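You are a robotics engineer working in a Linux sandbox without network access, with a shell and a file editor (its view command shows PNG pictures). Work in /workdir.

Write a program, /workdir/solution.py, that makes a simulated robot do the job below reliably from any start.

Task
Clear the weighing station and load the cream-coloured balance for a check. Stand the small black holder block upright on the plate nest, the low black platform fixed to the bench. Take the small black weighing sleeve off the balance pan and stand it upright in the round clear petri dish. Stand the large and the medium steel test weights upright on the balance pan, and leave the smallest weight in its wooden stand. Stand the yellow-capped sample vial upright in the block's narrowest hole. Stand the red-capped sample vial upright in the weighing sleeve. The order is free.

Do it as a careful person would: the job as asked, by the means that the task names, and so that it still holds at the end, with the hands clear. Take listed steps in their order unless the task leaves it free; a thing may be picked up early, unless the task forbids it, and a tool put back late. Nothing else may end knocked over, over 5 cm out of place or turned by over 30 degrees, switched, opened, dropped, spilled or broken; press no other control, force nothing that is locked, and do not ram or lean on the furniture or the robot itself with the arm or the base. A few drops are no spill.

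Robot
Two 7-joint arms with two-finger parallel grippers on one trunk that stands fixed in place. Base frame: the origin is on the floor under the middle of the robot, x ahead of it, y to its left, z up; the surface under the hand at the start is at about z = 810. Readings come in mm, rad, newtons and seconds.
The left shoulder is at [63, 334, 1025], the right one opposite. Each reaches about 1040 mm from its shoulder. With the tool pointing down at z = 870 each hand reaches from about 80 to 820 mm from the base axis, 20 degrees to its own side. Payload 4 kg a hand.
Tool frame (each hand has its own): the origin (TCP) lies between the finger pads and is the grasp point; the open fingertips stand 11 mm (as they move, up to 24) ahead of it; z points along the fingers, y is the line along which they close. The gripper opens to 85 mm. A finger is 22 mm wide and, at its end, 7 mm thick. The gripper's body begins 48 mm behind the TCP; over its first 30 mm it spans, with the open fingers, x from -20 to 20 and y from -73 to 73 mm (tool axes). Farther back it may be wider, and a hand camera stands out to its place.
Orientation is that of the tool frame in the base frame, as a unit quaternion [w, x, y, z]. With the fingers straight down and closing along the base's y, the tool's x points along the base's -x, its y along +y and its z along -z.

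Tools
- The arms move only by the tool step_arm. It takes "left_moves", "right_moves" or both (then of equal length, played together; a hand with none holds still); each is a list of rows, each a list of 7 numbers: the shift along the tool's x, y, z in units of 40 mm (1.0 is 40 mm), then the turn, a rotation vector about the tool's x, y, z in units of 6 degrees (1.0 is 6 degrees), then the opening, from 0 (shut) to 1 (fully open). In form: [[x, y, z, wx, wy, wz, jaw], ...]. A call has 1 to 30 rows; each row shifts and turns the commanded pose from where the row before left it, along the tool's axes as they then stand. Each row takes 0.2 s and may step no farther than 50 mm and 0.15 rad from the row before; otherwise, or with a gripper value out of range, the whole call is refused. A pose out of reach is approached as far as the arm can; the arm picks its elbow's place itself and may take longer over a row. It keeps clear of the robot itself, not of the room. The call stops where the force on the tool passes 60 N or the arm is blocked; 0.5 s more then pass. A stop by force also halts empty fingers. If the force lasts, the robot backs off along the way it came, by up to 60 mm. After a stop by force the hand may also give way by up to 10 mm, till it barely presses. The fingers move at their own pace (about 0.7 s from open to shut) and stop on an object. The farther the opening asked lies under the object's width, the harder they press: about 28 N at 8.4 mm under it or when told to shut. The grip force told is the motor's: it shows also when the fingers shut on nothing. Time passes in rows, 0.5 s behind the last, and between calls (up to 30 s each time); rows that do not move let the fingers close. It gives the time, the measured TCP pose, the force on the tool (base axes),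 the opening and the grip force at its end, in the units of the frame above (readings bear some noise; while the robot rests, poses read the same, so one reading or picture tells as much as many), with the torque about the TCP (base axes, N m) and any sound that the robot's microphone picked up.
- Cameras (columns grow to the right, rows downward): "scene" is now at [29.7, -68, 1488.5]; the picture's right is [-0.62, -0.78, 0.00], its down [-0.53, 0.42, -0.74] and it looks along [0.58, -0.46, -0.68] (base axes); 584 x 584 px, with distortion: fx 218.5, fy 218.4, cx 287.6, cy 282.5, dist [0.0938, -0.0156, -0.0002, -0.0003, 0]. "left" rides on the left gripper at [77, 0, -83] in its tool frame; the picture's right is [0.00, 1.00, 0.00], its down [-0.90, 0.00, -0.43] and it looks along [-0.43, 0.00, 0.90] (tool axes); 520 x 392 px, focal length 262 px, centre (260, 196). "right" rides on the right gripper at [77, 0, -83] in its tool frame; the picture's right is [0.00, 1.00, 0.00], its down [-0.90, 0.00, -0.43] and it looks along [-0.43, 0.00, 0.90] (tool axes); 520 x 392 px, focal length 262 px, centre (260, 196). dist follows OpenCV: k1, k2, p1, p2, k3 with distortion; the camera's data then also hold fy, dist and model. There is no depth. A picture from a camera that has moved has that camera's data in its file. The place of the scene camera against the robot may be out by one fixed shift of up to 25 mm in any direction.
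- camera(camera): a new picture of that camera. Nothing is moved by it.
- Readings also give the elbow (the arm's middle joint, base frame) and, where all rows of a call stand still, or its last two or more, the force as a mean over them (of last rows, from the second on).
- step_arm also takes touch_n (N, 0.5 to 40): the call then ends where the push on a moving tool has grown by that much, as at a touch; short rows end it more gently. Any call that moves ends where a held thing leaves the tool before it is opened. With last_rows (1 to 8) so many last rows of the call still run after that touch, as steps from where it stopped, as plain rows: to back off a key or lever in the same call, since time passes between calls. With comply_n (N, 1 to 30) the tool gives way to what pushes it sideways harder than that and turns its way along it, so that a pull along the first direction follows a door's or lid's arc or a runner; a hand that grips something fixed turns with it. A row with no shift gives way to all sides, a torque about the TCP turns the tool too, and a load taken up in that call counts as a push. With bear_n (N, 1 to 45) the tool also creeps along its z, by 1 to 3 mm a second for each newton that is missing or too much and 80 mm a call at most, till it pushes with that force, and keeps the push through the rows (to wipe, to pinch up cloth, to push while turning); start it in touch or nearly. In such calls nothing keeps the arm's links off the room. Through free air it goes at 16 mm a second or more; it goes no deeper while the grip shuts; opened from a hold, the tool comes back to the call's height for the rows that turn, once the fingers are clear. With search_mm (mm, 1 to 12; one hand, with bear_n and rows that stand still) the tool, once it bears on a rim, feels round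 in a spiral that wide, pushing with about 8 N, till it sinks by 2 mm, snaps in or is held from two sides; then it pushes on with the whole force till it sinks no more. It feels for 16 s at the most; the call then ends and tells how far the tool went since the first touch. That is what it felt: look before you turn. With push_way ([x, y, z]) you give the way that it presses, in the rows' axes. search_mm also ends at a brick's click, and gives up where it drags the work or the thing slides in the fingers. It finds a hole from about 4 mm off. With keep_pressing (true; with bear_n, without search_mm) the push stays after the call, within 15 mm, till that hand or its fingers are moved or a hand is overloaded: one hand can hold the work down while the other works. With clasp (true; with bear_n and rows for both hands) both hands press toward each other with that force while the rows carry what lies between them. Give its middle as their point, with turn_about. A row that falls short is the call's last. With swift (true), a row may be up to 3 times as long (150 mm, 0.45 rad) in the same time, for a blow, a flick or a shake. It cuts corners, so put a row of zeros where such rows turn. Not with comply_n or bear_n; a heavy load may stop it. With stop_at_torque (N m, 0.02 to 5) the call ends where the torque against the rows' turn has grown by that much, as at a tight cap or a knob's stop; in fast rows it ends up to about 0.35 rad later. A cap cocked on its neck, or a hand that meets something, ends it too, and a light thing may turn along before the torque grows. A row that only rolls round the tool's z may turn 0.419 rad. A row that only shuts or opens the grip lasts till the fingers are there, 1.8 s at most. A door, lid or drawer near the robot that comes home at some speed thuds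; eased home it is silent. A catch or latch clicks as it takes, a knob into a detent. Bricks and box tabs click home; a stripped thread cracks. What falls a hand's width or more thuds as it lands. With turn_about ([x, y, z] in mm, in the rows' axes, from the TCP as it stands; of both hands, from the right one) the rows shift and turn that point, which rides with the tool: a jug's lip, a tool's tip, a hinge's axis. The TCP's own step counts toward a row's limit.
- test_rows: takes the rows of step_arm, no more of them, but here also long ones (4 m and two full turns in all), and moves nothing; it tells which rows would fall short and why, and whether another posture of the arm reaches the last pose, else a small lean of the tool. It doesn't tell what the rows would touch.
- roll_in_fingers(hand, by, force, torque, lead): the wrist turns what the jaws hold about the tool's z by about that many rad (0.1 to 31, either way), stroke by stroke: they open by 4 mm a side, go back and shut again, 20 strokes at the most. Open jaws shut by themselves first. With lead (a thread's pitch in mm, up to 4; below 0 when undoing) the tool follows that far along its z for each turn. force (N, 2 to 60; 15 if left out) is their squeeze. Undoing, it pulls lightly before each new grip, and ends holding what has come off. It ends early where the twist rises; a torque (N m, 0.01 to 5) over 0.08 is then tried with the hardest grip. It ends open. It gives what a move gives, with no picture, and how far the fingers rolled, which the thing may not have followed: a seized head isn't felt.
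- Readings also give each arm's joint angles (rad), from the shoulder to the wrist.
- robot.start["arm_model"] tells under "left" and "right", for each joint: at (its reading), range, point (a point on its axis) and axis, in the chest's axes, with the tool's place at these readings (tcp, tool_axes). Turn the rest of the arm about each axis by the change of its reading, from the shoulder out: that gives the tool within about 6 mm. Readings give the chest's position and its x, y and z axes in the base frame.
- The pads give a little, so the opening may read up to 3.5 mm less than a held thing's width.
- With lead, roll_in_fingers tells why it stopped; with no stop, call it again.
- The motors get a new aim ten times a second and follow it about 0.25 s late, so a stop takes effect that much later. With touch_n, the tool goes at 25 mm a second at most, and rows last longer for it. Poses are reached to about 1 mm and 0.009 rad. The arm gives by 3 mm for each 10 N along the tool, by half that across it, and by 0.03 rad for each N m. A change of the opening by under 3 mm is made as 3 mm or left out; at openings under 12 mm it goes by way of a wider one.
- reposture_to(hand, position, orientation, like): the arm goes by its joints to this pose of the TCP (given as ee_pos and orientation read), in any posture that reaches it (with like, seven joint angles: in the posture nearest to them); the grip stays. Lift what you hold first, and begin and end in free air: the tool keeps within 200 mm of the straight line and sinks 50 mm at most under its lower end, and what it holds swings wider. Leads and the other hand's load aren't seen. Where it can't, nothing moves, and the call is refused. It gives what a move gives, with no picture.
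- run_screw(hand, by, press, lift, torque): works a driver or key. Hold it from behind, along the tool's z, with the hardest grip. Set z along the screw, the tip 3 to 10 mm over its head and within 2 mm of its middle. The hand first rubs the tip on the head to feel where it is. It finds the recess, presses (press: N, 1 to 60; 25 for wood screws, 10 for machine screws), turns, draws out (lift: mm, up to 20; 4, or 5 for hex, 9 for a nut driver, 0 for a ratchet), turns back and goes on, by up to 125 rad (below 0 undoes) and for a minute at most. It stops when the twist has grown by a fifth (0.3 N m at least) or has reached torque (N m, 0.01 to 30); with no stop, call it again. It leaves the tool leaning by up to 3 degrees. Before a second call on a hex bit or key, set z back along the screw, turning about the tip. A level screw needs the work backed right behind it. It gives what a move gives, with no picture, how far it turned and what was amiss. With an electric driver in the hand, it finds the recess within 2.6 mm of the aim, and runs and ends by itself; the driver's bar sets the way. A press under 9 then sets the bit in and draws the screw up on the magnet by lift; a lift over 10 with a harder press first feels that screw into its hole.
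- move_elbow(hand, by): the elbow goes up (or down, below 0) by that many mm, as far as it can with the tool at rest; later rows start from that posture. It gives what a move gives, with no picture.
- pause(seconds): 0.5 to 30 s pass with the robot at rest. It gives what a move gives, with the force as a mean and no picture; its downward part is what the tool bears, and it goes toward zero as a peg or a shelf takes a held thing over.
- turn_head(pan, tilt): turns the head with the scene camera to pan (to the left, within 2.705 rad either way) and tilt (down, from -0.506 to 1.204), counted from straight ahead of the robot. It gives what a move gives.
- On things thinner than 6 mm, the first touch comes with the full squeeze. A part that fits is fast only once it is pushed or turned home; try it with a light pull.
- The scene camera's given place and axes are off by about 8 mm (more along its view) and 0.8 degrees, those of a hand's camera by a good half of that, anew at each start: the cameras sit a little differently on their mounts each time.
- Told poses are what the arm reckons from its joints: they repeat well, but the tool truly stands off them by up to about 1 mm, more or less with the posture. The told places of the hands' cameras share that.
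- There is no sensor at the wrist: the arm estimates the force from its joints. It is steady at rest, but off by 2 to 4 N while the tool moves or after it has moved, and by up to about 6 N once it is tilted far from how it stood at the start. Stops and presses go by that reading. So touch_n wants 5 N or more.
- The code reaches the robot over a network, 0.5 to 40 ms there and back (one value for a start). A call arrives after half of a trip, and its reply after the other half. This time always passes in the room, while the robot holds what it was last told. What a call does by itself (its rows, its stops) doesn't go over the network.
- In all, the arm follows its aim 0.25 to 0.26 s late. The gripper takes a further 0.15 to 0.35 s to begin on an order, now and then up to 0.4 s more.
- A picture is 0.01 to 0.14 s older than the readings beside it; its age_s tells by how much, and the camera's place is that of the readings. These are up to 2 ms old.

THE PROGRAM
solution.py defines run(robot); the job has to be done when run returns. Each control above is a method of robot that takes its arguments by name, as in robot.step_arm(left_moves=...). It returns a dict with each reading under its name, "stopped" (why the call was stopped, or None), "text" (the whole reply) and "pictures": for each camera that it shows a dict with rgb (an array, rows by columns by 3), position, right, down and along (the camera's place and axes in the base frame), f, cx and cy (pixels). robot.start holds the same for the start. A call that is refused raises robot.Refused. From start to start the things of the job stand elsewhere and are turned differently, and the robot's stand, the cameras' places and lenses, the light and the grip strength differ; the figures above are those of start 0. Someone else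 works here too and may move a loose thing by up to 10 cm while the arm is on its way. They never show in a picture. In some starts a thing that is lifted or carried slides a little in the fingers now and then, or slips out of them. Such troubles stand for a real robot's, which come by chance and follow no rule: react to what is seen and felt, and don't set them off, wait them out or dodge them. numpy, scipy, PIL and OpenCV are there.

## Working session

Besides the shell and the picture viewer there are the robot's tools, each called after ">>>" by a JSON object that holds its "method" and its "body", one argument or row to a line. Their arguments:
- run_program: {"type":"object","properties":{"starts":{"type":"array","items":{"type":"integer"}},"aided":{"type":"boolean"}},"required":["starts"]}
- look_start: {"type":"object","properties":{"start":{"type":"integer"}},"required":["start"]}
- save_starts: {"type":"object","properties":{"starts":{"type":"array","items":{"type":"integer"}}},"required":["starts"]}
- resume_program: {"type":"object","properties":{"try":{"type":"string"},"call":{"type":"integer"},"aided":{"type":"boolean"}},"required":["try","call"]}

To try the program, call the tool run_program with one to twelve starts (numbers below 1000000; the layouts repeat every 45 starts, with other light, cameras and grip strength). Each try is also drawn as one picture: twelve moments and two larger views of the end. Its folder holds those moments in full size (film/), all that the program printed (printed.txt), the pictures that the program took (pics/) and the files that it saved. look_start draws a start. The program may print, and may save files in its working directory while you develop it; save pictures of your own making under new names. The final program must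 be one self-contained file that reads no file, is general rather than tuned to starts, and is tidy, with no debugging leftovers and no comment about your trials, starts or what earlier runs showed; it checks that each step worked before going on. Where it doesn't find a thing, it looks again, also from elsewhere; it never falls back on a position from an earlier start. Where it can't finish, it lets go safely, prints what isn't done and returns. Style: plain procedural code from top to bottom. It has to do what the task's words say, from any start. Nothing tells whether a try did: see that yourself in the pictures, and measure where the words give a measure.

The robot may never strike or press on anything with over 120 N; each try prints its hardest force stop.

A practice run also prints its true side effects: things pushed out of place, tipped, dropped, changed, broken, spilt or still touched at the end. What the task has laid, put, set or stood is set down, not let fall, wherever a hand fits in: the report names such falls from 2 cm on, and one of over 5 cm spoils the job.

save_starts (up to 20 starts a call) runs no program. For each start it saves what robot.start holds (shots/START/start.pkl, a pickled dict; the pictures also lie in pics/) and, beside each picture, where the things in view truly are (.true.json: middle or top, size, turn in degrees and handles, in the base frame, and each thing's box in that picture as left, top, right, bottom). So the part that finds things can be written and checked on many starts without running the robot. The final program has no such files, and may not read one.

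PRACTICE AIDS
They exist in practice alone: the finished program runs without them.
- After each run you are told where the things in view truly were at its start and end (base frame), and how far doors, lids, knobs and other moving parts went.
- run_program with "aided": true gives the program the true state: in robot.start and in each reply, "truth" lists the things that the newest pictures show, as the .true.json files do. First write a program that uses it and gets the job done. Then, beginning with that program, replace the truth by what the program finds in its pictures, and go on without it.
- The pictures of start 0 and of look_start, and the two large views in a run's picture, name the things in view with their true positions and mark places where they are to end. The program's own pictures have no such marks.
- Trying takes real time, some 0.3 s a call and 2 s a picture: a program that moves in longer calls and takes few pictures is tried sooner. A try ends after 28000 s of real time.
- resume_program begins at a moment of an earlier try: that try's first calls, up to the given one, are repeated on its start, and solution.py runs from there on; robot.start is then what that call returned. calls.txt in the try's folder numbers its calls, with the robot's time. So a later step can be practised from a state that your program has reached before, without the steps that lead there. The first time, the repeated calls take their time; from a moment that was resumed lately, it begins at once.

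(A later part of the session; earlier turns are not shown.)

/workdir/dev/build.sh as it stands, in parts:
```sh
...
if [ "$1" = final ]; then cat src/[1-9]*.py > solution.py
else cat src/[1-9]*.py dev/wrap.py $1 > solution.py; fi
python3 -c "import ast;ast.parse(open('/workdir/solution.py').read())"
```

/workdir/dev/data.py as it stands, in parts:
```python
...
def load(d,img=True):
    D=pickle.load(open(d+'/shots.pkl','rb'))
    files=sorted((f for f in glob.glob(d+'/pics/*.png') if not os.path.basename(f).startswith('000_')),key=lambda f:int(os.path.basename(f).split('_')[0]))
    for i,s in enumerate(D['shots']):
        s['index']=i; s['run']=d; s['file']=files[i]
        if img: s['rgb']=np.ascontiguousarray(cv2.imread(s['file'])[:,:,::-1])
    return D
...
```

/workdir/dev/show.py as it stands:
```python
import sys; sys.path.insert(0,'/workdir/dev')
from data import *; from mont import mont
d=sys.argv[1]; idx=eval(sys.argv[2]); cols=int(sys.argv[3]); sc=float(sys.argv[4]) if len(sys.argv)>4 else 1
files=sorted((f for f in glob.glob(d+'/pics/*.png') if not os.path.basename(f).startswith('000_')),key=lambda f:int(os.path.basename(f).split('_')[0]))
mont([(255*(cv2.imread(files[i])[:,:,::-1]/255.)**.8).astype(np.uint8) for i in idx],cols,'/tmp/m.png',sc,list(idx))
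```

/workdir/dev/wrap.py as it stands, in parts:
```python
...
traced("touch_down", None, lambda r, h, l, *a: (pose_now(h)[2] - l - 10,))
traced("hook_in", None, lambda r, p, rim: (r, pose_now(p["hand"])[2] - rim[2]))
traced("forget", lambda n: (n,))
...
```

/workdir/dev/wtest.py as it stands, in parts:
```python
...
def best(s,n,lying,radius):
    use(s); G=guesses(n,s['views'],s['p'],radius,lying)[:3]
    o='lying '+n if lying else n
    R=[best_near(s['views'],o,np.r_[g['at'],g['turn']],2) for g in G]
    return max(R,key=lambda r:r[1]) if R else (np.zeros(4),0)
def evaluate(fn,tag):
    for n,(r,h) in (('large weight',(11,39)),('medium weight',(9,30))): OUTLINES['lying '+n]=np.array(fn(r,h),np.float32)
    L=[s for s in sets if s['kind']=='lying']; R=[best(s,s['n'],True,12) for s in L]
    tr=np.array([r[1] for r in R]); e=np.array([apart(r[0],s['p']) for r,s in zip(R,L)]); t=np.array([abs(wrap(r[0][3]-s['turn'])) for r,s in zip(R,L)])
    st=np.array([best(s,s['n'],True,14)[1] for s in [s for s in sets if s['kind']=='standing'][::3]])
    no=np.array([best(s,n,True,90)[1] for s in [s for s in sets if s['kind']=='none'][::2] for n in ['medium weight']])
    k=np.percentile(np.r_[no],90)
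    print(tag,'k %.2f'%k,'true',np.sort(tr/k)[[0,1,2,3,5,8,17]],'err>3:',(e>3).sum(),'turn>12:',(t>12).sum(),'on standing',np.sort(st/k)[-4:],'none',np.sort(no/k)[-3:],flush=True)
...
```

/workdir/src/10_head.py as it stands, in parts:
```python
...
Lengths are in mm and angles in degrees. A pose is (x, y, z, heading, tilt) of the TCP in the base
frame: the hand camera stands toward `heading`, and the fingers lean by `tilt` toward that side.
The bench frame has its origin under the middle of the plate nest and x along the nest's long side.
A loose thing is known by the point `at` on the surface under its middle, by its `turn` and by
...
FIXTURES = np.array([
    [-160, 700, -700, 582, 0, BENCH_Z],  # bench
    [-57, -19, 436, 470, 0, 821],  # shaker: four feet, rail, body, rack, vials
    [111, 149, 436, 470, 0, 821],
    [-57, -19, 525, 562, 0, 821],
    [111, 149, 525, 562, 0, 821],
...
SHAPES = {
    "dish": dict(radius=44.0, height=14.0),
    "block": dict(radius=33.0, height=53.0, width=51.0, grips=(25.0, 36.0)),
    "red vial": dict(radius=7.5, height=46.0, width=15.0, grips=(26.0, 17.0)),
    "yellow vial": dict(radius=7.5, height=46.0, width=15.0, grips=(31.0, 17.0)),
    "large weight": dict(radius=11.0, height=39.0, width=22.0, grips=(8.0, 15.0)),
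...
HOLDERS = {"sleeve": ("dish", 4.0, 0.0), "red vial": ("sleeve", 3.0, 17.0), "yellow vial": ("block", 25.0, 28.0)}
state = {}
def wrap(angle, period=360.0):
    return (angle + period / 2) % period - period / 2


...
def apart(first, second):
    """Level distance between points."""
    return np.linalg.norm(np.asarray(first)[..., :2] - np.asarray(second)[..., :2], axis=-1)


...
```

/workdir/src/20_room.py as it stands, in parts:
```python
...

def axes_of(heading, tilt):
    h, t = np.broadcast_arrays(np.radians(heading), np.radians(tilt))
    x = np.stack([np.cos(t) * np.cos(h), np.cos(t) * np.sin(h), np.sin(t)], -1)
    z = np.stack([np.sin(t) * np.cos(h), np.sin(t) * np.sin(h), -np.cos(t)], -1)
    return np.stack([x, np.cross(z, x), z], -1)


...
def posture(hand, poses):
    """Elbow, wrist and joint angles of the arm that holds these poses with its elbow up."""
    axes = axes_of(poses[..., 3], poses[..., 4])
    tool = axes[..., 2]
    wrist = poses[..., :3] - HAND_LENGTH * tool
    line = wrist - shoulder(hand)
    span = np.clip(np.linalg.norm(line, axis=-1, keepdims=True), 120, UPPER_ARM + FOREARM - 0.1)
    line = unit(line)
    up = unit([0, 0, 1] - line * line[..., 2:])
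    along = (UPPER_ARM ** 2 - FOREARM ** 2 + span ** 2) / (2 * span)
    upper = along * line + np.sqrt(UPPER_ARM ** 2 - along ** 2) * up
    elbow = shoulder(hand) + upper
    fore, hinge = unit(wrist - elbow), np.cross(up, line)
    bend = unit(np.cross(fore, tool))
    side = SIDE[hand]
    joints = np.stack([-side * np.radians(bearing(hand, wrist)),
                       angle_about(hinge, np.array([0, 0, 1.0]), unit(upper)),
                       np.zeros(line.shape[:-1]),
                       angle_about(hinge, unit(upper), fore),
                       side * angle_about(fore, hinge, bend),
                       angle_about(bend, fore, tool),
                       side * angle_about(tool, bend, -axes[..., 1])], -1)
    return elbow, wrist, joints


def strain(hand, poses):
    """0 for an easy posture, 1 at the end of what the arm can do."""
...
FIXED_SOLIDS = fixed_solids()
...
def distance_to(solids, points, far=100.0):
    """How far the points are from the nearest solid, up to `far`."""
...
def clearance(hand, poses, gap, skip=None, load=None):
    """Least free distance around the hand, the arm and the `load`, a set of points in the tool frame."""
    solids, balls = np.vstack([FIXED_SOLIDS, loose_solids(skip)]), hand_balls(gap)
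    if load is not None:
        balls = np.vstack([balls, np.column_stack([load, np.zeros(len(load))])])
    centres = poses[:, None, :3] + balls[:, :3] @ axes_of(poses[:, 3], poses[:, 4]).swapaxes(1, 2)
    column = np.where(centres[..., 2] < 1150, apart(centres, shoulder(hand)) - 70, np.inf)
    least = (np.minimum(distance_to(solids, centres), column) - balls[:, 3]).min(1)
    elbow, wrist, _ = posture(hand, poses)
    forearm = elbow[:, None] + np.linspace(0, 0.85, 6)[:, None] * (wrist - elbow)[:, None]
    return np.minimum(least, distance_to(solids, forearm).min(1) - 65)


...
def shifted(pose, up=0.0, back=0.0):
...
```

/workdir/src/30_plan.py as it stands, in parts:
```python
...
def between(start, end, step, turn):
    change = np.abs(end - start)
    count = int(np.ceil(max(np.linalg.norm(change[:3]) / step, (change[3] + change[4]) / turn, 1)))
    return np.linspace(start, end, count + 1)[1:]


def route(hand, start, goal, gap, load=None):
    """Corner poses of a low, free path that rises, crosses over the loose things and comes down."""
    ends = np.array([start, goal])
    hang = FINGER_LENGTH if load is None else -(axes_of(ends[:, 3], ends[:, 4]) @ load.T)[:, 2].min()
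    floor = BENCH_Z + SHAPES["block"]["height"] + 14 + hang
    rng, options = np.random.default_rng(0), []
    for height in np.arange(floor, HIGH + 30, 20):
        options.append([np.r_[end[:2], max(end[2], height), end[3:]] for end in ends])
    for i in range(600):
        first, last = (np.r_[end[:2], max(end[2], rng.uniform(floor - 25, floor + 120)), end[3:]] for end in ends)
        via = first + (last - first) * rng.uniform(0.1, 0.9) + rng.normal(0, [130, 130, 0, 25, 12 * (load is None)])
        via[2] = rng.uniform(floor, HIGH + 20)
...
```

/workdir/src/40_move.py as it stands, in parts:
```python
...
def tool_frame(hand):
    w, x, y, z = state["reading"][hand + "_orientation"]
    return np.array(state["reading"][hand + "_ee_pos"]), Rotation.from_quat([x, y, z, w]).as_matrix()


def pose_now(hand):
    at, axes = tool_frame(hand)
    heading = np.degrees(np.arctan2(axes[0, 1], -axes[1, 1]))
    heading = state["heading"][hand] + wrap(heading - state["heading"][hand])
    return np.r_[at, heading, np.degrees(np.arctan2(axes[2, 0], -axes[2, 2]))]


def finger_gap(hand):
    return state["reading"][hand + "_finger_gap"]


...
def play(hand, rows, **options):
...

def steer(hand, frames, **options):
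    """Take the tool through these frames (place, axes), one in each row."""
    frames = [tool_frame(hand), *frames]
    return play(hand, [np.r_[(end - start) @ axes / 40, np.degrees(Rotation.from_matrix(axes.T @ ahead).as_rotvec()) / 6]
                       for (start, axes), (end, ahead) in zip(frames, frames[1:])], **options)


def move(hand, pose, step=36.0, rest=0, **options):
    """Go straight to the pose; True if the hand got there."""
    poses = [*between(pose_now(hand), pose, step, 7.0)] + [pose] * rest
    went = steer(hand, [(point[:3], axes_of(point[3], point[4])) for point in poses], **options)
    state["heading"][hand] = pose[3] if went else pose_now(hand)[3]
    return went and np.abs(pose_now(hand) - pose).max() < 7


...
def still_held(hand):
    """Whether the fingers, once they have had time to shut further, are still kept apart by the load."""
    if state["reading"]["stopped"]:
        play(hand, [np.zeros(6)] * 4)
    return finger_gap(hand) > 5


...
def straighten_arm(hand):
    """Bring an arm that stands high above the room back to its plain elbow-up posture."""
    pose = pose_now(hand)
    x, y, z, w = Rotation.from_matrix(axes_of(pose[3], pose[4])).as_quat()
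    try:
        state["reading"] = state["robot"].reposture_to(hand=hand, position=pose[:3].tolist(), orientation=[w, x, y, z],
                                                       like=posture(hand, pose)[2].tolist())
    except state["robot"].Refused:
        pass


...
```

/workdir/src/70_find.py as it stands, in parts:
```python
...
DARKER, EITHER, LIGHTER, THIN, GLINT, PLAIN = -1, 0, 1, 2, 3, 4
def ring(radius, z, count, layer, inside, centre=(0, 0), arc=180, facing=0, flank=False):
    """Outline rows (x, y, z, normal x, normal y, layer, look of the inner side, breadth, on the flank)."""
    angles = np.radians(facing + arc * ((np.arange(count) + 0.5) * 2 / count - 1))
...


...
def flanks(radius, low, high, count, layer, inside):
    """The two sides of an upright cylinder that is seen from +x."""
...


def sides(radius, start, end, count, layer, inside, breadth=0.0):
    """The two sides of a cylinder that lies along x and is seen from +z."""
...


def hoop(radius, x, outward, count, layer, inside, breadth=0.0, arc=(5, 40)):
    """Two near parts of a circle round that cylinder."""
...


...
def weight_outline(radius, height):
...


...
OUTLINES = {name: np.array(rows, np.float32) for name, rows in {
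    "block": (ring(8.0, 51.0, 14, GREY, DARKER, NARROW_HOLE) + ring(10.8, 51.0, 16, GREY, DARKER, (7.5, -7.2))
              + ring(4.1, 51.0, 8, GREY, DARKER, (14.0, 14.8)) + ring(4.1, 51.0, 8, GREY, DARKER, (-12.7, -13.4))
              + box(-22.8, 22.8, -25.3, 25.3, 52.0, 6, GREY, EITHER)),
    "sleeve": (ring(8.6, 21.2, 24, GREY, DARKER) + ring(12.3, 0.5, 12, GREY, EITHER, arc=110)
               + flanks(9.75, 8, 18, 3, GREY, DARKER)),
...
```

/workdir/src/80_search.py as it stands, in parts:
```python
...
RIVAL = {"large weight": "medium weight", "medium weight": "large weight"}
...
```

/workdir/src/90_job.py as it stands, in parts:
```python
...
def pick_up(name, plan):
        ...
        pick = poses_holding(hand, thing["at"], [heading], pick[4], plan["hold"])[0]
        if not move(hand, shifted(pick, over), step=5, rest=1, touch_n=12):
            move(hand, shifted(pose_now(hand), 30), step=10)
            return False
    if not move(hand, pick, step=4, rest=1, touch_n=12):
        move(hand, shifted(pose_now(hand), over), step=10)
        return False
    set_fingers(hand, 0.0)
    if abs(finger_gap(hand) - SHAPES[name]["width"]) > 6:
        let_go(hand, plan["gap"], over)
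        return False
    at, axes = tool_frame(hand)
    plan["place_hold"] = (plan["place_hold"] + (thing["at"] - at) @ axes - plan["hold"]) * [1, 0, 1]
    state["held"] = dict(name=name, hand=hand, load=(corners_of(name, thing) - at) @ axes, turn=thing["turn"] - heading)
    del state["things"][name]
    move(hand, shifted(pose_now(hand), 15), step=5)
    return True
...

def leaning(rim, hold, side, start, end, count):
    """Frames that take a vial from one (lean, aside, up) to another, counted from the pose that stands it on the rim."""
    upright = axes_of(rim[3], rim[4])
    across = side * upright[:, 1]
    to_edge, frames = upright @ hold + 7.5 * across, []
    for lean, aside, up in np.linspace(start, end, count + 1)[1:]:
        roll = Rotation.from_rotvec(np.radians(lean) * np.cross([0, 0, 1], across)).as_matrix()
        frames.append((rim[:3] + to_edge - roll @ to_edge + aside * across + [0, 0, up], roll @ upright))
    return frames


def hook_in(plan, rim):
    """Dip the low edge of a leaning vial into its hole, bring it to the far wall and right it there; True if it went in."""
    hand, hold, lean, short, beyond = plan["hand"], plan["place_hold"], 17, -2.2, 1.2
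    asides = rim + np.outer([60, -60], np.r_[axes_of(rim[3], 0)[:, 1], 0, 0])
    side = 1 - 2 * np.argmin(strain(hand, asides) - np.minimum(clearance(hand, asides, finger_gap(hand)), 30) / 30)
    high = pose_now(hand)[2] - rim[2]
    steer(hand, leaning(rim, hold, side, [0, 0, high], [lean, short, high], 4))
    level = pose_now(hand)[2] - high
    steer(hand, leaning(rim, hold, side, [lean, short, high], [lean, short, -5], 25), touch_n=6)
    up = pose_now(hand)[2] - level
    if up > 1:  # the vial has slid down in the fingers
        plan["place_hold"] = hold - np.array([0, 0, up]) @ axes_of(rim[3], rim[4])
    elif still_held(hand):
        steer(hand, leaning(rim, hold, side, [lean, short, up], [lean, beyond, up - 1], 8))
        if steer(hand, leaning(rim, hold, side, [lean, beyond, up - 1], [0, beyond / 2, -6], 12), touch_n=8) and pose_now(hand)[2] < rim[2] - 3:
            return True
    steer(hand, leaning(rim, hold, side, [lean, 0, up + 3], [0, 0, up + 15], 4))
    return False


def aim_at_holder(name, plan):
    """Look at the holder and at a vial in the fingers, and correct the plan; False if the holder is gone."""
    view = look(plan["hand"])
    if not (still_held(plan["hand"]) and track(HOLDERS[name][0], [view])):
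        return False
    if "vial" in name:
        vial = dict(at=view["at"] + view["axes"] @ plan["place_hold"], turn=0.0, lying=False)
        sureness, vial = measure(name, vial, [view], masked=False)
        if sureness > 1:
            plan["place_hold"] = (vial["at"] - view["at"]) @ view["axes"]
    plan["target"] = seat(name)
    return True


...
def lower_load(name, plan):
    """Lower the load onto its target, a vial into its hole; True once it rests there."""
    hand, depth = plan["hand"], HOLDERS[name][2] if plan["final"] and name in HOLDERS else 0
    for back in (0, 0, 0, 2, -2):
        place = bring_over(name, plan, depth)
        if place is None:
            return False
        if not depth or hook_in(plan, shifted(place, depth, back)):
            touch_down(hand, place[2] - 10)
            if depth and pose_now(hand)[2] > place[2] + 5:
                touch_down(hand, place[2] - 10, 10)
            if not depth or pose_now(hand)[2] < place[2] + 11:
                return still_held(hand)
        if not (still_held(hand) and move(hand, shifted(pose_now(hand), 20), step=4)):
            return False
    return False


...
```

```bash
cd /workdir; cat > dev/wtest2.py <<'E'
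exec(open('/workdir/dev/wtest.py').read().split("if __name__")[0])
_l=layers_of
def mk(f):
    global layers_of
    for s in sets:
        for v in s['views']:
            v.pop('layers',None); a=_l(v); v['layers']=np.dstack([a,f(v['rgb'].astype(np.float32))]).astype(np.float32)
def ends(r,h,G,n=4): return (hoop(r,-.51*h,-1,n,G,LIGHTER,1.2,(5,50))+hoop(r,.255*h,1,3,G,LIGHTER,1.5,(32,55))+sides(.35*r,.28*h,.35*h,2,G,LIGHTER,2)
            +hoop(.75*r,.37*h,-1,2,G,LIGHTER,1.5,(35,55))+hoop(.75*r,.5*h,1,3,G,LIGHTER,1.5))
def v2(r,h): return sides(.85*r,-.5*h,.24*h,4,3,LIGHTER,.35*r)+ends(r,h,3)
def v4(r,h): return sides(.65*r,-.5*h,.24*h,4,3,GLINT,.6*r)+ends(r,h,3)
def v6(r,h): return sides(.85*r,-.5*h,.24*h,3,3,LIGHTER,.35*r)+ends(r,h,3)+hoop(r,-.51*h,-1,3,3,LIGHTER,2.5,(5,50))+hoop(r,.3*h,1,2,3,LIGHTER,2.5,(40,65))
for tag,f in (('log.4',lambda c:.4*np.log(c.mean(2)+10)),('lin',lambda c:c.mean(2)/300),('sq',lambda c:(c.mean(2)/255)**2*.7),('log2',lambda c:2*np.log(c.mean(2)+10))):
    mk(f)
    for fn in (v2,v4,v6): evaluate(fn,tag+' '+fn.__name__)
E
python3 dev/wtest2.py
```

```text
log.4 v2 k 0.23 true [0.87 1.21 1.23 1.31 1.41 1.46 1.7 ] err>3: 2 turn>12: 3 on standing [1.05 1.12 1.25 1.3 ] none [0.97 1.03 1.09]
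log.4 v4 k 0.25 true [1.09 1.25 1.26 1.32 1.4  1.45 1.72] err>3: 4 turn>12: 1 on standing [1.1  1.15 1.25 1.33] none [0.95 1.05 1.13]
log.4 v6 k 0.26 true [0.78 0.86 0.86 0.99 1.12 1.16 1.4 ] err>3: 4 turn>12: 4 on standing [0.94 0.96 1.01 1.17] none [0.96 1.04 1.26]
lin v2 k 0.22 true [0.97 1.15 1.16 1.37 1.42 1.5  1.68] err>3: 2 turn>12: 1 on standing [0.99 1.   1.02 1.08] none [0.99 1.01 1.06]
lin v4 k 0.23 true [1.14 1.26 1.37 1.46 1.55 1.63 1.81] err>3: 3 turn>12: 0 on standing [1.08 1.09 1.1  1.21] none [1.   1.   1.21]
lin v6 k 0.24 true [0.77 0.86 0.89 1.13 1.15 1.29 1.38] err>3: 1 turn>12: 2 on standing [0.93 0.94 0.94 1.01] none [1.   1.   1.11]
sq v2 k 0.21 true [0.92 0.96 1.15 1.18 1.28 1.32 1.58] err>3: 1 turn>12: 0 on standing [1.   1.05 1.05 1.13] none [0.95 1.05 1.08]
sq v4 k 0.23 true [1.   1.12 1.17 1.24 1.37 1.45 1.59] err>3: 5 turn>12: 1 on standing [0.94 0.96 1.06 1.07] none [0.99 1.01 1.12]
sq v6 k 0.25 true [0.76 0.82 0.88 0.89 1.   1.08 1.27] err>3: 3 turn>12: 2 on standing [0.83 0.84 0.89 1.02] none [0.98 1.02 1.18]
log2 v2 k 0.37 true [1.1  1.15 1.22 1.27 1.41 1.47 1.59] err>3: 2 turn>12: 1 on standing [1.08 1.12 1.23 1.33] none [0.93 1.07 1.32]
log2 v4 k 0.40 true [0.91 1.13 1.27 1.31 1.33 1.43 1.57] err>3: 5 turn>12: 2 on standing [1.08 1.08 1.14 1.32] none [0.93 1.07 1.24]
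log2 v6 k 0.42 true [0.79 0.88 0.89 0.99 1.05 1.12 1.27] err>3: 5 turn>12: 4 on standing [0.98 0.99 1.08 1.19] none [0.93 1.07 1.13]
```

```bash
cd /workdir; cat > dev/wtest3.py <<'E'
exec(open('/workdir/dev/wtest2.py').read().split("for tag,f")[0])
_rs=resting_spots
def resting_spots(name,centre,radius,step):
    s=_rs(name,centre,radius,step)
    return s[distance_to(FIXED_SOLIDS[1:len(FIXTURES)],s+[0,0,12])>0.6*min(SHAPES[name]['radius'],15)] if len(s) else s
mk(lambda c:c.mean(2)/300)
def v7(r,h): return sides(.65*r,-.5*h,.24*h,3,3,GLINT,.6*r)+ends(r,h,3)
def v8(r,h): return sides(.6*r,-.5*h,.24*h,4,3,GLINT,.55*r)+ends(r,h,3,5)
def v9(r,h): return v4(r,h)+sides(.95*r,-.45*h,.2*h,2,0,EITHER)
for fn in (v4,v7,v8,v9): evaluate(fn,fn.__name__)
def stand(fn,tag):
    for n,(r,h) in (('large weight',(11,39)),('medium weight',(9,30))): OUTLINES[n]=np.array(fn(r,h),np.float32)
    S=[s for s in sets if s['kind']=='standing']; R=[best(s,s['n'],False,6) for s in S]; tr=np.array([r[1] for r in R]); e=np.array([apart(r[0],s['p']) for r,s in zip(R,S)])
    rv=np.array([best(s,RIVAL[s['n']],False,8)[1] for s in S])
    ly=np.array([best(s,s['n'],False,18)[1] for s in sets if s['kind']=='lying'])
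    no=np.array([best(s,n,False,120)[1] for s in sets if s['kind']=='none' for n in RIVAL]); k=np.percentile(no,90)
    print(tag,'k %.2f'%k,'true',np.sort(tr/k)[[0,1,2,3,5,8,38]],'err',np.sort(e)[[38,68,73,75]],'rival',np.sort(rv/tr)[-4:],'on lying',np.sort(ly/k)[-4:],'none',np.sort(no/k)[-3:],flush=True)
stand(weight_outline,'s0')
def s1(radius,height,G=3,H=0):
    return (ring(0.88 * radius, 0.955 * height, 18, G, GLINT, arc=125, facing=180)
            + ring(0.88 * radius, 0.955 * height, 6, G, EITHER, arc=55) + ring(0.98 * radius, 0.71 * height, 8, G, GLINT, arc=80)
            + ring(radius, 0, 6, H, DARKER, arc=80, flank=True) + flanks(radius, 2, 0.5 * height, 4, H, DARKER))
stand(s1,'s1')
stand(lambda r,h:s1(r,h)+ring(1.35*r,.955*h,8,0,PLAIN,arc=110,facing=180),'s2')
stand(lambda r,h:weight_outline(r,h)+ring(1.35*r,.955*h,8,0,PLAIN,arc=110,facing=180),'s3')
E
python3 dev/wtest3.py
```

```text
v4 k 0.25 true [1.05 1.17 1.27 1.36 1.44 1.51 1.68] err>3: 3 turn>12: 0 on standing [1.   1.01 1.02 1.04] none [0.93 1.07 1.12]
v7 k 0.24 true [1.13 1.15 1.31 1.32 1.42 1.57 1.68] err>3: 3 turn>12: 0 on standing [0.96 1.   1.03 1.08] none [0.97 1.03 1.07]
v8 k 0.25 true [1.03 1.12 1.3  1.36 1.44 1.51 1.69] err>3: 3 turn>12: 0 on standing [1.   1.01 1.04 1.04] none [0.98 1.02 1.1 ]
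v9 k 0.26 true [1.04 1.13 1.27 1.3  1.37 1.55 1.66] err>3: 4 turn>12: 0 on standing [0.98 1.   1.02 1.1 ] none [0.99 1.01 1.14]
s0 k 0.30 true [1.   1.01 1.02 1.15 1.18 1.27 1.54] err [0.84 1.43 2.18 7.79] rival [0.87 0.91 0.93 0.96] on lying [1.09 1.12 1.18 1.26] none [1.55 1.65 1.75]
s1 k 0.21 true [0.92 0.96 1.09 1.12 1.16 1.19 1.59] err [0.84 1.57 2.8  7.48] rival [0.93 0.95 0.98 1.01] on lying [1.21 1.23 1.41 1.41] none [1.58 1.65 1.84]
s2 k 0.19 true [0.99 1.06 1.14 1.15 1.16 1.18 1.57] err [0.88 1.46 2.06 3.63] rival [0.85 0.86 0.93 0.95] on lying [1.07 1.12 1.14 1.19] none [1.59 1.64 1.82]
s3 k 0.25 true [0.97 1.13 1.13 1.15 1.29 1.33 1.64] err [0.9  1.43 2.06 7.79] rival [0.84 0.92 0.95 0.99] on lying [1.13 1.14 1.19 1.22] none [1.66 1.73 1.85]
```

```bash
cd /workdir; ls runs/027_start4; sed -n 256,261p runs/027_start4/calls.txt | cut -c1-400; cat dev/offplan.py; cat dev/layouts.py | head -30
```

```text
calls.txt
film
film.png
log.txt
pics
printed.txt
shots.pkl
solution.py
256 419.8 s step_arm
257 421.4 s step_arm
258 422.5 s step_arm
259 423.5 s step_arm
import sys,time; sys.path.insert(0,'/workdir/dev')
from layouts import layout
exec(''.join(open('/workdir/src/'+f).read() for f in ['10_head.py','20_room.py','30_plan.py']))
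np.set_printoptions(suppress=True,precision=1,linewidth=200)
NM={'block':'block','sleeve':'sleeve','w100':'large weight','w50':'medium weight','yellow':'yellow vial','red':'red vial','dish':'dish'}
def setup(s):
    L=layout(s); state.update(bench=np.r_[L['nest'][0][:2],L['nest'][1]],things={},failed=[])
    for k,n in NM.items():
        if k in L: state['things'][n]=dict(at=np.r_[L[k][0][:2],PAN_Z if k=='sleeve' else BENCH_Z],turn=L[k][1],lying=False)
    if 'dish' not in L: state['things']['dish']=dict(at=from_bench([250,50,810]),turn=0,lying=False)
    if 'sleeve' not in L: state['things']['sleeve']=dict(at=from_bench([*PAN,PAN_Z]),turn=0,lying=False)
if __name__=='__main__':
  for s in eval(sys.argv[1]):
    setup(s); T=state['things']; out=[]; t0=time.time(); state['tries']={n:0 for n in SHAPES}
    for _ in range(12):
        n,p=next_carry()
        if n is None: break
        th=T.pop(n); load=(corners_of(n,th)-p['pick'][:3])@axes_of(*p['pick'][3:])
        r=route(p['hand'],shifted(p['pick'],15),shifted(p['place'],50),SHAPES[n]['width'],load)
        if p['cost']>2.5 or r is None: out.append(f"{n[:3]}:{p['hand'][0]}{p['pick'][4]:.0f}/{p['cost']:.1f}"+('' if p['final'] else 'R')+(' NOROUTE' if r is None else ''))
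        T[n]=dict(at=p['target'],turn=th['turn']+p['place'][3]-p['pick'][3],lying=False)
    out+=['FAIL '+n for n in T if not in_place(n)]
    if out: print(s,int(state['bench'][2]),' '.join(out),'%.0fs'%(time.time()-t0),flush=True)
import json,pickle,numpy as np
def layout(s):
    T={}
    for c in ['scene','right','left']:
        for t in json.load(open(f'/workdir/shots/{s}/pics/000_{c}.true.json'))['things']:
            p=tuple(t.get('centre',t.get('top')))
            T[(t['name'],p)]=t
    L={}
    short={'vial holder block':'block','plate nest':'nest','weighing pan':'pan','weighing sleeve':'sleeve','petri dish':'dish','hundred gram test weight':'w100','fifty gram test weight':'w50'}
    n=[t for k,t in T.items() if k[0]=='plate nest'][0]
    a=np.radians(n['yaw']); R=np.array([[np.cos(a),np.sin(a)],[-np.sin(a),np.cos(a)]]); o=np.array(n['top'][:2])
    vs=[]
    for (name,p),t in T.items():
        if name in short: L[short[name]]=(np.array(p),t['yaw'])
        if name=='sample vial': vs.append(np.array(p))
    vs.sort(key=lambda p:(R@(p[:2]-o))[1]-0.8*(R@(p[:2]-o))[0])
    if len(vs)==2: L['yellow']=(vs[0],0); L['red']=(vs[1],0)
    elif len(vs)==1: L['red']=(vs[0],0)
    return L
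```

View /workdir/start0/pics/000_scene.png

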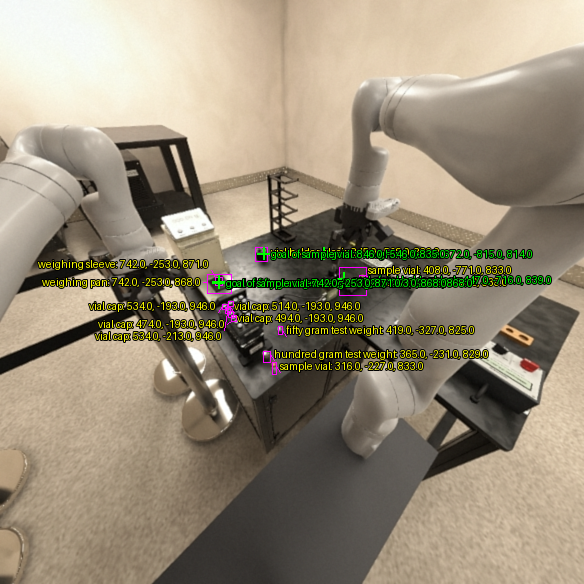

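```bash
cd /workdir; cp -r src /workdir/dev/src_027; python3 - <<'E'
import re
def sub(f,a,b,n=1):
    s=open(f).read(); assert s.count(a)>=1,(f,a); assert n==0 or s.count(a)==n,(f,a,s.count(a)); open(f,'w').write(s.replace(a,b))
R='src/20_room.py'
sub(R,'''def axes_of(heading, tilt):
    h, t = np.broadcast_arrays(np.radians(heading), np.radians(tilt))
    x = np.stack([np.cos(t) * np.cos(h), np.cos(t) * np.sin(h), np.sin(t)], -1)
    z = np.stack([np.sin(t) * np.cos(h), np.sin(t) * np.sin(h), -np.cos(t)], -1)
    return np.stack([x, np.cross(z, x), z], -1)
''','''def axes_of(heading, tilt, lean=0.0):
    """The tool's axes as columns."""
    heading, tilt, lean = (np.radians(angle)[..., None] for angle in np.broadcast_arrays(heading, tilt, lean))
    ahead = np.cos(heading) * [1, 0, 0] + np.sin(heading) * [0, 1, 0]
    up = np.cos(lean) * [0, 0, 1] + np.sin(lean) * np.cross(ahead, [0, 0, 1])
    x, z = np.cos(tilt) * ahead + np.sin(tilt) * up, np.sin(tilt) * ahead - np.cos(tilt) * up
    return np.stack([x, np.cross(z, x), z], -1)


def axes_at(poses):
    return axes_of(*np.moveaxis(poses[..., 3:], -1, 0))
''')
sub(R,'axes = axes_of(poses[..., 3], poses[..., 4])','axes = axes_at(poses)')
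sub(R,'axes_of(poses[:, 3], poses[:, 4]).swapaxes(1, 2)','axes_at(poses).swapaxes(1, 2)')
sub('src/10_head.py','''frame: the hand camera stands toward `heading`, and the fingers lean by `tilt` toward that side.
''','''frame: the hand camera stands toward `heading`, and the fingers point out by `tilt` toward that
side. A sixth number, where there is one, leans the whole hand to its right.
''')
P='src/30_plan.py'
sub(P,'(axes_of(ends[:, 3], ends[:, 4]) @ load.T)','(axes_at(ends) @ load.T)')
M='src/40_move.py'
sub(M,'''def steer(hand, frames, **options):
    """Take the tool through these frames (place, axes), one in each row."""
    frames = [tool_frame(hand), *frames]
    return play(hand, [np.r_[(end - start) @ axes / 40, np.degrees(Rotation.from_matrix(axes.T @ ahead).as_rotvec()) / 6]
                       for (start, axes), (end, ahead) in zip(frames, frames[1:])], **options)
''','''def steer(hand, poses, **options):
    """Take the tool through these poses, each in as few rows as it can."""
    (at, axes), rows = tool_frame(hand), []
    for pose in poses:
        shift, turn = pose[:3] - at, Rotation.from_matrix(axes.T @ axes_at(pose)).as_rotvec()
        count = 1 + int(max(np.linalg.norm(shift) / 48, np.linalg.norm(turn) / 0.14))
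        for _ in range(count):
            rows.append(np.r_[shift @ axes / 40, np.degrees(turn) / 6] / count)
            axes = axes @ Rotation.from_rotvec(turn / count).as_matrix()
        at = pose[:3]
    return play(hand, rows, **options)
''')
sub(M,'''    poses = [*between(pose_now(hand), pose, step, 7.0)] + [pose] * rest
    went = steer(hand, [(point[:3], axes_of(point[3], point[4])) for point in poses], **options)
''','''    went = steer(hand, [*between(pose_now(hand), pose, step, 7.0)] + [pose] * rest, **options)
''')
sub(M,'Rotation.from_matrix(axes_of(pose[3], pose[4])).as_quat()','Rotation.from_matrix(axes_at(pose)).as_quat()')
J='src/90_job.py'
s=open(J).read(); a=s.index('def leaning('); b=s.index('def aim_at_holder')
s=s[:a]+'''def leaning(rim, hold, side, start, end, count):
    """Poses that take a vial from one (lean, aside, up) to another, counted from the pose that stands it on the rim."""
    lean, aside, up = np.linspace(start, end, count + 1)[1:].T
    across, low_edge = side * axes_at(rim)[:, 1], hold + [0, 7.5 * side, 0]
    at = rim[:3] + (axes_at(rim) - axes_of(*rim[3:], side * lean)) @ low_edge + np.outer(aside, across) + np.outer(up, [0, 0, 1])
    return np.column_stack([at, np.tile(rim[3:], (count, 1)), side * lean])


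def hook_in(name, plan, rim):
    """Dip the low edge of a leaning vial into its hole, bring it to the far wall and right it there; True if it went in."""
    hand, hold, short, beyond = plan["hand"], plan["place_hold"], -2.2, 1.2
    options = np.vstack([leaning(rim, hold, side, [-1, short, 0], [17, short, 0], 4) for side in (1, -1)])
    hard = np.maximum(strain(hand, options), strain(hand, shifted(options, up=28)))
    room = clearance(hand, options, finger_gap(hand), HOLDERS[name][0])
    lean = options[np.argmin(hard - np.minimum(room, 30) / 30 - abs(options[:, 5]) / 3 + 10 * (hard > 0.95) + 10 * (room < 4)), 5]
    side, lean, high = np.sign(lean), abs(lean), pose_now(hand)[2] - rim[2]
    steer(hand, leaning(rim, hold, side, [0, 0, high], [lean, short, high], 4))
    level = pose_now(hand)[2] - high
    steer(hand, leaning(rim, hold, side, [lean, short, high], [lean, short, -5], 25), touch_n=6)
    up = pose_now(hand)[2] - level
    if up > 1 and state["reading"]["stopped"]:  # the vial has slid down in the fingers
        plan["place_hold"] = hold - np.array([0, 0, up]) @ axes_at(rim)
    elif up <= 1 and still_held(hand):
        steer(hand, leaning(rim, hold, side, [lean, short, up], [lean, beyond, up - 1], 8))
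        if steer(hand, leaning(rim, hold, side, [lean, beyond, up - 1], [0, beyond / 2, -6], 12), touch_n=8) and pose_now(hand)[2] < rim[2] - 3:
            return True
    steer(hand, leaning(rim, hold, side, [lean, 0, up + 3], [0, 0, up + 15], 4))
    return False


'''+s[b:]
s=s.replace('hook_in(plan, shifted(place, depth, back))','hook_in(name, plan, shifted(place, depth, back))')
s=s.replace('''    if abs(finger_gap(hand) - SHAPES[name]["width"]) > 6:''','''    if abs(finger_gap(hand) - plan["width"]) > plan["play"]:''')
open(J,'w').write(s)
sub('dev/wrap.py','lambda r, p, rim: (r, pose_now(p["hand"])[2] - rim[2])','lambda r, n, p, rim: (r, pose_now(p["hand"])[2] - rim[2])')
E
python3 - <<'E'
import glob,numpy as np
old={};exec(''.join(open(f).read() for f in sorted(glob.glob('/workdir/dev/src_027/[1-9]*.py'))),old)
new={};exec(''.join(open(f).read() for f in sorted(glob.glob('/workdir/src/[1-9]*.py'))),new)
rim=np.array([500,100,900,35.,30]);hold=np.array([-10,0,50.])
for side in (1,-1):
    A=old['leaning'](rim,hold,side,[0,0,20],[17,-2,3],3);B=new['leaning'](rim,hold,side,[0,0,20],[17,-2,3],3)
    print(max(abs(a[0]-b[:3]).max()+abs(a[1]-new['axes_at'](b)).max() for a,b in zip(A,B)))
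print(abs(old['axes_of'](np.arange(5.)*50,20)-new['axes_of'](np.arange(5.)*50,20)).max(), new['axes_of'](0,0).shape)
E
grep -h 'pick_up True' runs/02[0-7]*/log.txt | awk '{print $NF}' | sort -n | uniq -c | awk '{printf "%s:%s ",$2,$1}'
```

```text
1.1390888232654106e-13
1.1379786002407855e-13
0.0 (3, 3)
0.00:1 11.60:1 12.90:4 13.20:4 13.30:3 13.70:3 13.90:1 14.00:3 14.10:1 14.30:37 14.40:42 14.50:1 14.70:7 14.80:10 14.90:5 15.00:1 17.50:2 17.60:5 17.70:1 17.90:5 18.00:4 18.10:4 19.10:5 19.20:11 19.30:1 19.60:3 19.70:8 19.80:1 19.90:1 20.00:12 20.10:4 21.60:5 21.70:1 21.80:3 21.90:1 22.00:5 22.10:13 45.90:5 46.00:15 46.10:2 46.40:2 46.50:1 50.70:6 50.80:6 50.90:2 51.10:10 51.20:2 51.30:7 
```

```bash
cd /workdir; grep -n -B14 'pick_up True 14.40' runs/021_start29/log.txt | grep -A14 'carry medium' | cut -c1-170 | head -5; grep -A22 'carry medium' runs/021_start29/log.txt | grep -E 'carry|measure|pick_up|gap 1[0-9]\.' | cut -c1-190 | head -8; grep -l 'pick_up True 11.60' runs/*/log.txt
```

```text
## t461 p42 > carry medium weight right pick [408.4,-213.0,848.4,-39.5,-22.0] place [564.2,31.3,906.4,144.3,-22.0] cost 3.75 final True gap 27.00
## t470 p43   measure medium weight views 1 r 7 sure 1.16 bench [-12.3,435.9,810.0] shift [1.0,-4.0] err[1.1,-4.7] 
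## t470 p43   measure lying medium weight views 1 r 3 sure 1.16 bench [-16.1,449.0,810.0] shift [0.1,-1.4] err[-10.8,1.9] 
## t470 p43   measure lying medium weight views 1 r 3 sure 1.24 bench [-13.1,450.7,810.0] shift [-3.0,1.9] err[-9.9,5.2] 
## t470 p43   measure lying medium weight views 1 r 3 sure 1.15 bench [-12.2,450.7,810.0] shift [1.6,2.6] err[-9.3,5.9] 
## t470 p43 < pick_up False 26.00
## t487 p45   measure medium weight views 2 r 3 sure 2.14 bench [-10.8,438.6,810.0] shift [0.1,2.0] err[0.2,-1.7] 
## t487 p45   measure lying medium weight views 2 r 3 sure 0.95 bench [-4.8,446.6,810.0] shift [-3.1,-1.0] err[-1.1,8.2] 
runs/022_start17/log.txt
```

```bash
cd /workdir; awk '/carry medium/{c++} c>=2' runs/021_start29/log.txt | grep -v ' r 3 ' | head -24 | cut -c1-190; python3 dev/show.py runs/021_start29 "[43,46,47]" 3 1.0
```

```text
## t487 p45 > carry medium weight right pick [404.7,-217.4,848.4,-59.6,-22.0] place [564.2,31.3,906.4,144.3,-22.0] cost 4.36 final True gap 27.00
278 step r 4 t492.5 [425.9,-217.2,983.8] F [-1.5,-0.2,0.3] gap 27.2 0.0 q [0.4,0.3,0.2,1.7,-0.1,1.2,-0.6]  
279 step r 8 t494.8 [388.6,-268.0,931.9] F [-0.5,0.6,0.7] gap 27.2 0.1 q [0.4,0.2,0.3,2.0,-0.2,0.9,-1.2]  
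280 step r 5 t496.3 [405.0,-217.6,893.0] F [-0.9,-0.6,-1.0] gap 27.2 0.1 q [0.2,0.4,0.2,1.9,-0.5,1.0,-0.7]  
281 step r 1 t497.0 [403.9,-217.6,891.3] F [-0.6,-0.5,-0.7] gap 27.2 0.0 q [0.2,0.5,0.2,1.9,-0.5,1.0,-0.7]  
## t498 p46   measure medium weight views 1 r 7 sure 1.46 bench [-10.1,439.7,810.0] shift [-0.2,1.2] err[-0.0,-0.4] 
## t498 p46 > forget medium weight
## t498 p46 < pick_up False 27.20
## t498 p46 > forget medium weight
## t498 p46 > search_around [-10.8,438.6,825.0] ['medium weight']
284 step r 14 t501.9 [443.8,-291.0,907.7] F [-0.7,-0.2,0.2] gap 27.2 0.1 q [0.1,0.3,0.0,2.0,-0.0,0.8,0.2]  
285 step r 15 t505.4 [402.8,-256.1,997.1] F [-1.4,-0.3,-1.4] gap 27.2 0.0 q [-0.3,0.2,-0.3,1.9,-0.4,1.2,1.9]  
286 step r 1 t506.1 [401.3,-256.0,978.2] F [-2.0,0.3,0.0] gap 27.2 0.1 q [-0.3,0.2,-0.3,1.9,-0.4,1.1,1.9]  
287 step r 4 t508.1 [401.6,-256.3,978.3] F [-2.0,0.1,-0.2] gap 85.2 0.0 q [-0.3,0.2,-0.3,1.9,-0.4,1.1,1.9]  
290 step r 1 t510.0 [401.8,-256.4,981.1] F [-1.7,0.3,-0.5] gap 85.2 0.2 q [-0.3,0.2,-0.3,1.9,-0.4,1.1,1.9]  
291 step r 22 t514.9 [426.1,-217.1,983.8] F [-1.4,-1.3,-0.1] gap 85.2 0.0 q [0.2,0.3,-0.1,1.7,-0.1,1.2,-0.7]  
## t516 p48 < identify medium weight True
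## t516 p48 > carry medium weight right pick [413.4,-209.8,842.3,-19.5,-30.0] place [564.3,34.9,900.3,134.3,-30.0] cost 4.49 final True gap 27.00
294 step r 4 t521.9 [426.2,-217.3,983.7] F [-1.5,-1.4,-0.1] gap 27.2 0.0 q [0.2,0.3,-0.1,1.7,-0.1,1.2,-0.6]  
295 step r 4 t523.3 [395.8,-264.0,933.0] F [0.4,-0.1,-0.3] gap 27.2 0.1 q [0.1,0.3,0.0,1.9,-0.2,1.1,-0.7]  
296 step r 7 t525.2 [415.3,-210.7,893.0] F [2.2,-3.9,2.0] gap 27.6 0.0 q [0.1,0.7,-0.1,1.6,-0.2,1.4,-0.4]  
297 step r 1 t526.0 [414.5,-209.9,891.6] F [4.3,-3.4,2.7] gap 27.6 0.1 q [0.1,0.7,-0.1,1.6,-0.2,1.4,-0.4]  
## t527 p49   measure medium weight views 1 r 7 sure 1.44 bench [-10.7,439.7,810.0] shift [-0.8,0.2] err[-0.4,-0.8] 
## t527 p49 > forget medium weight
```

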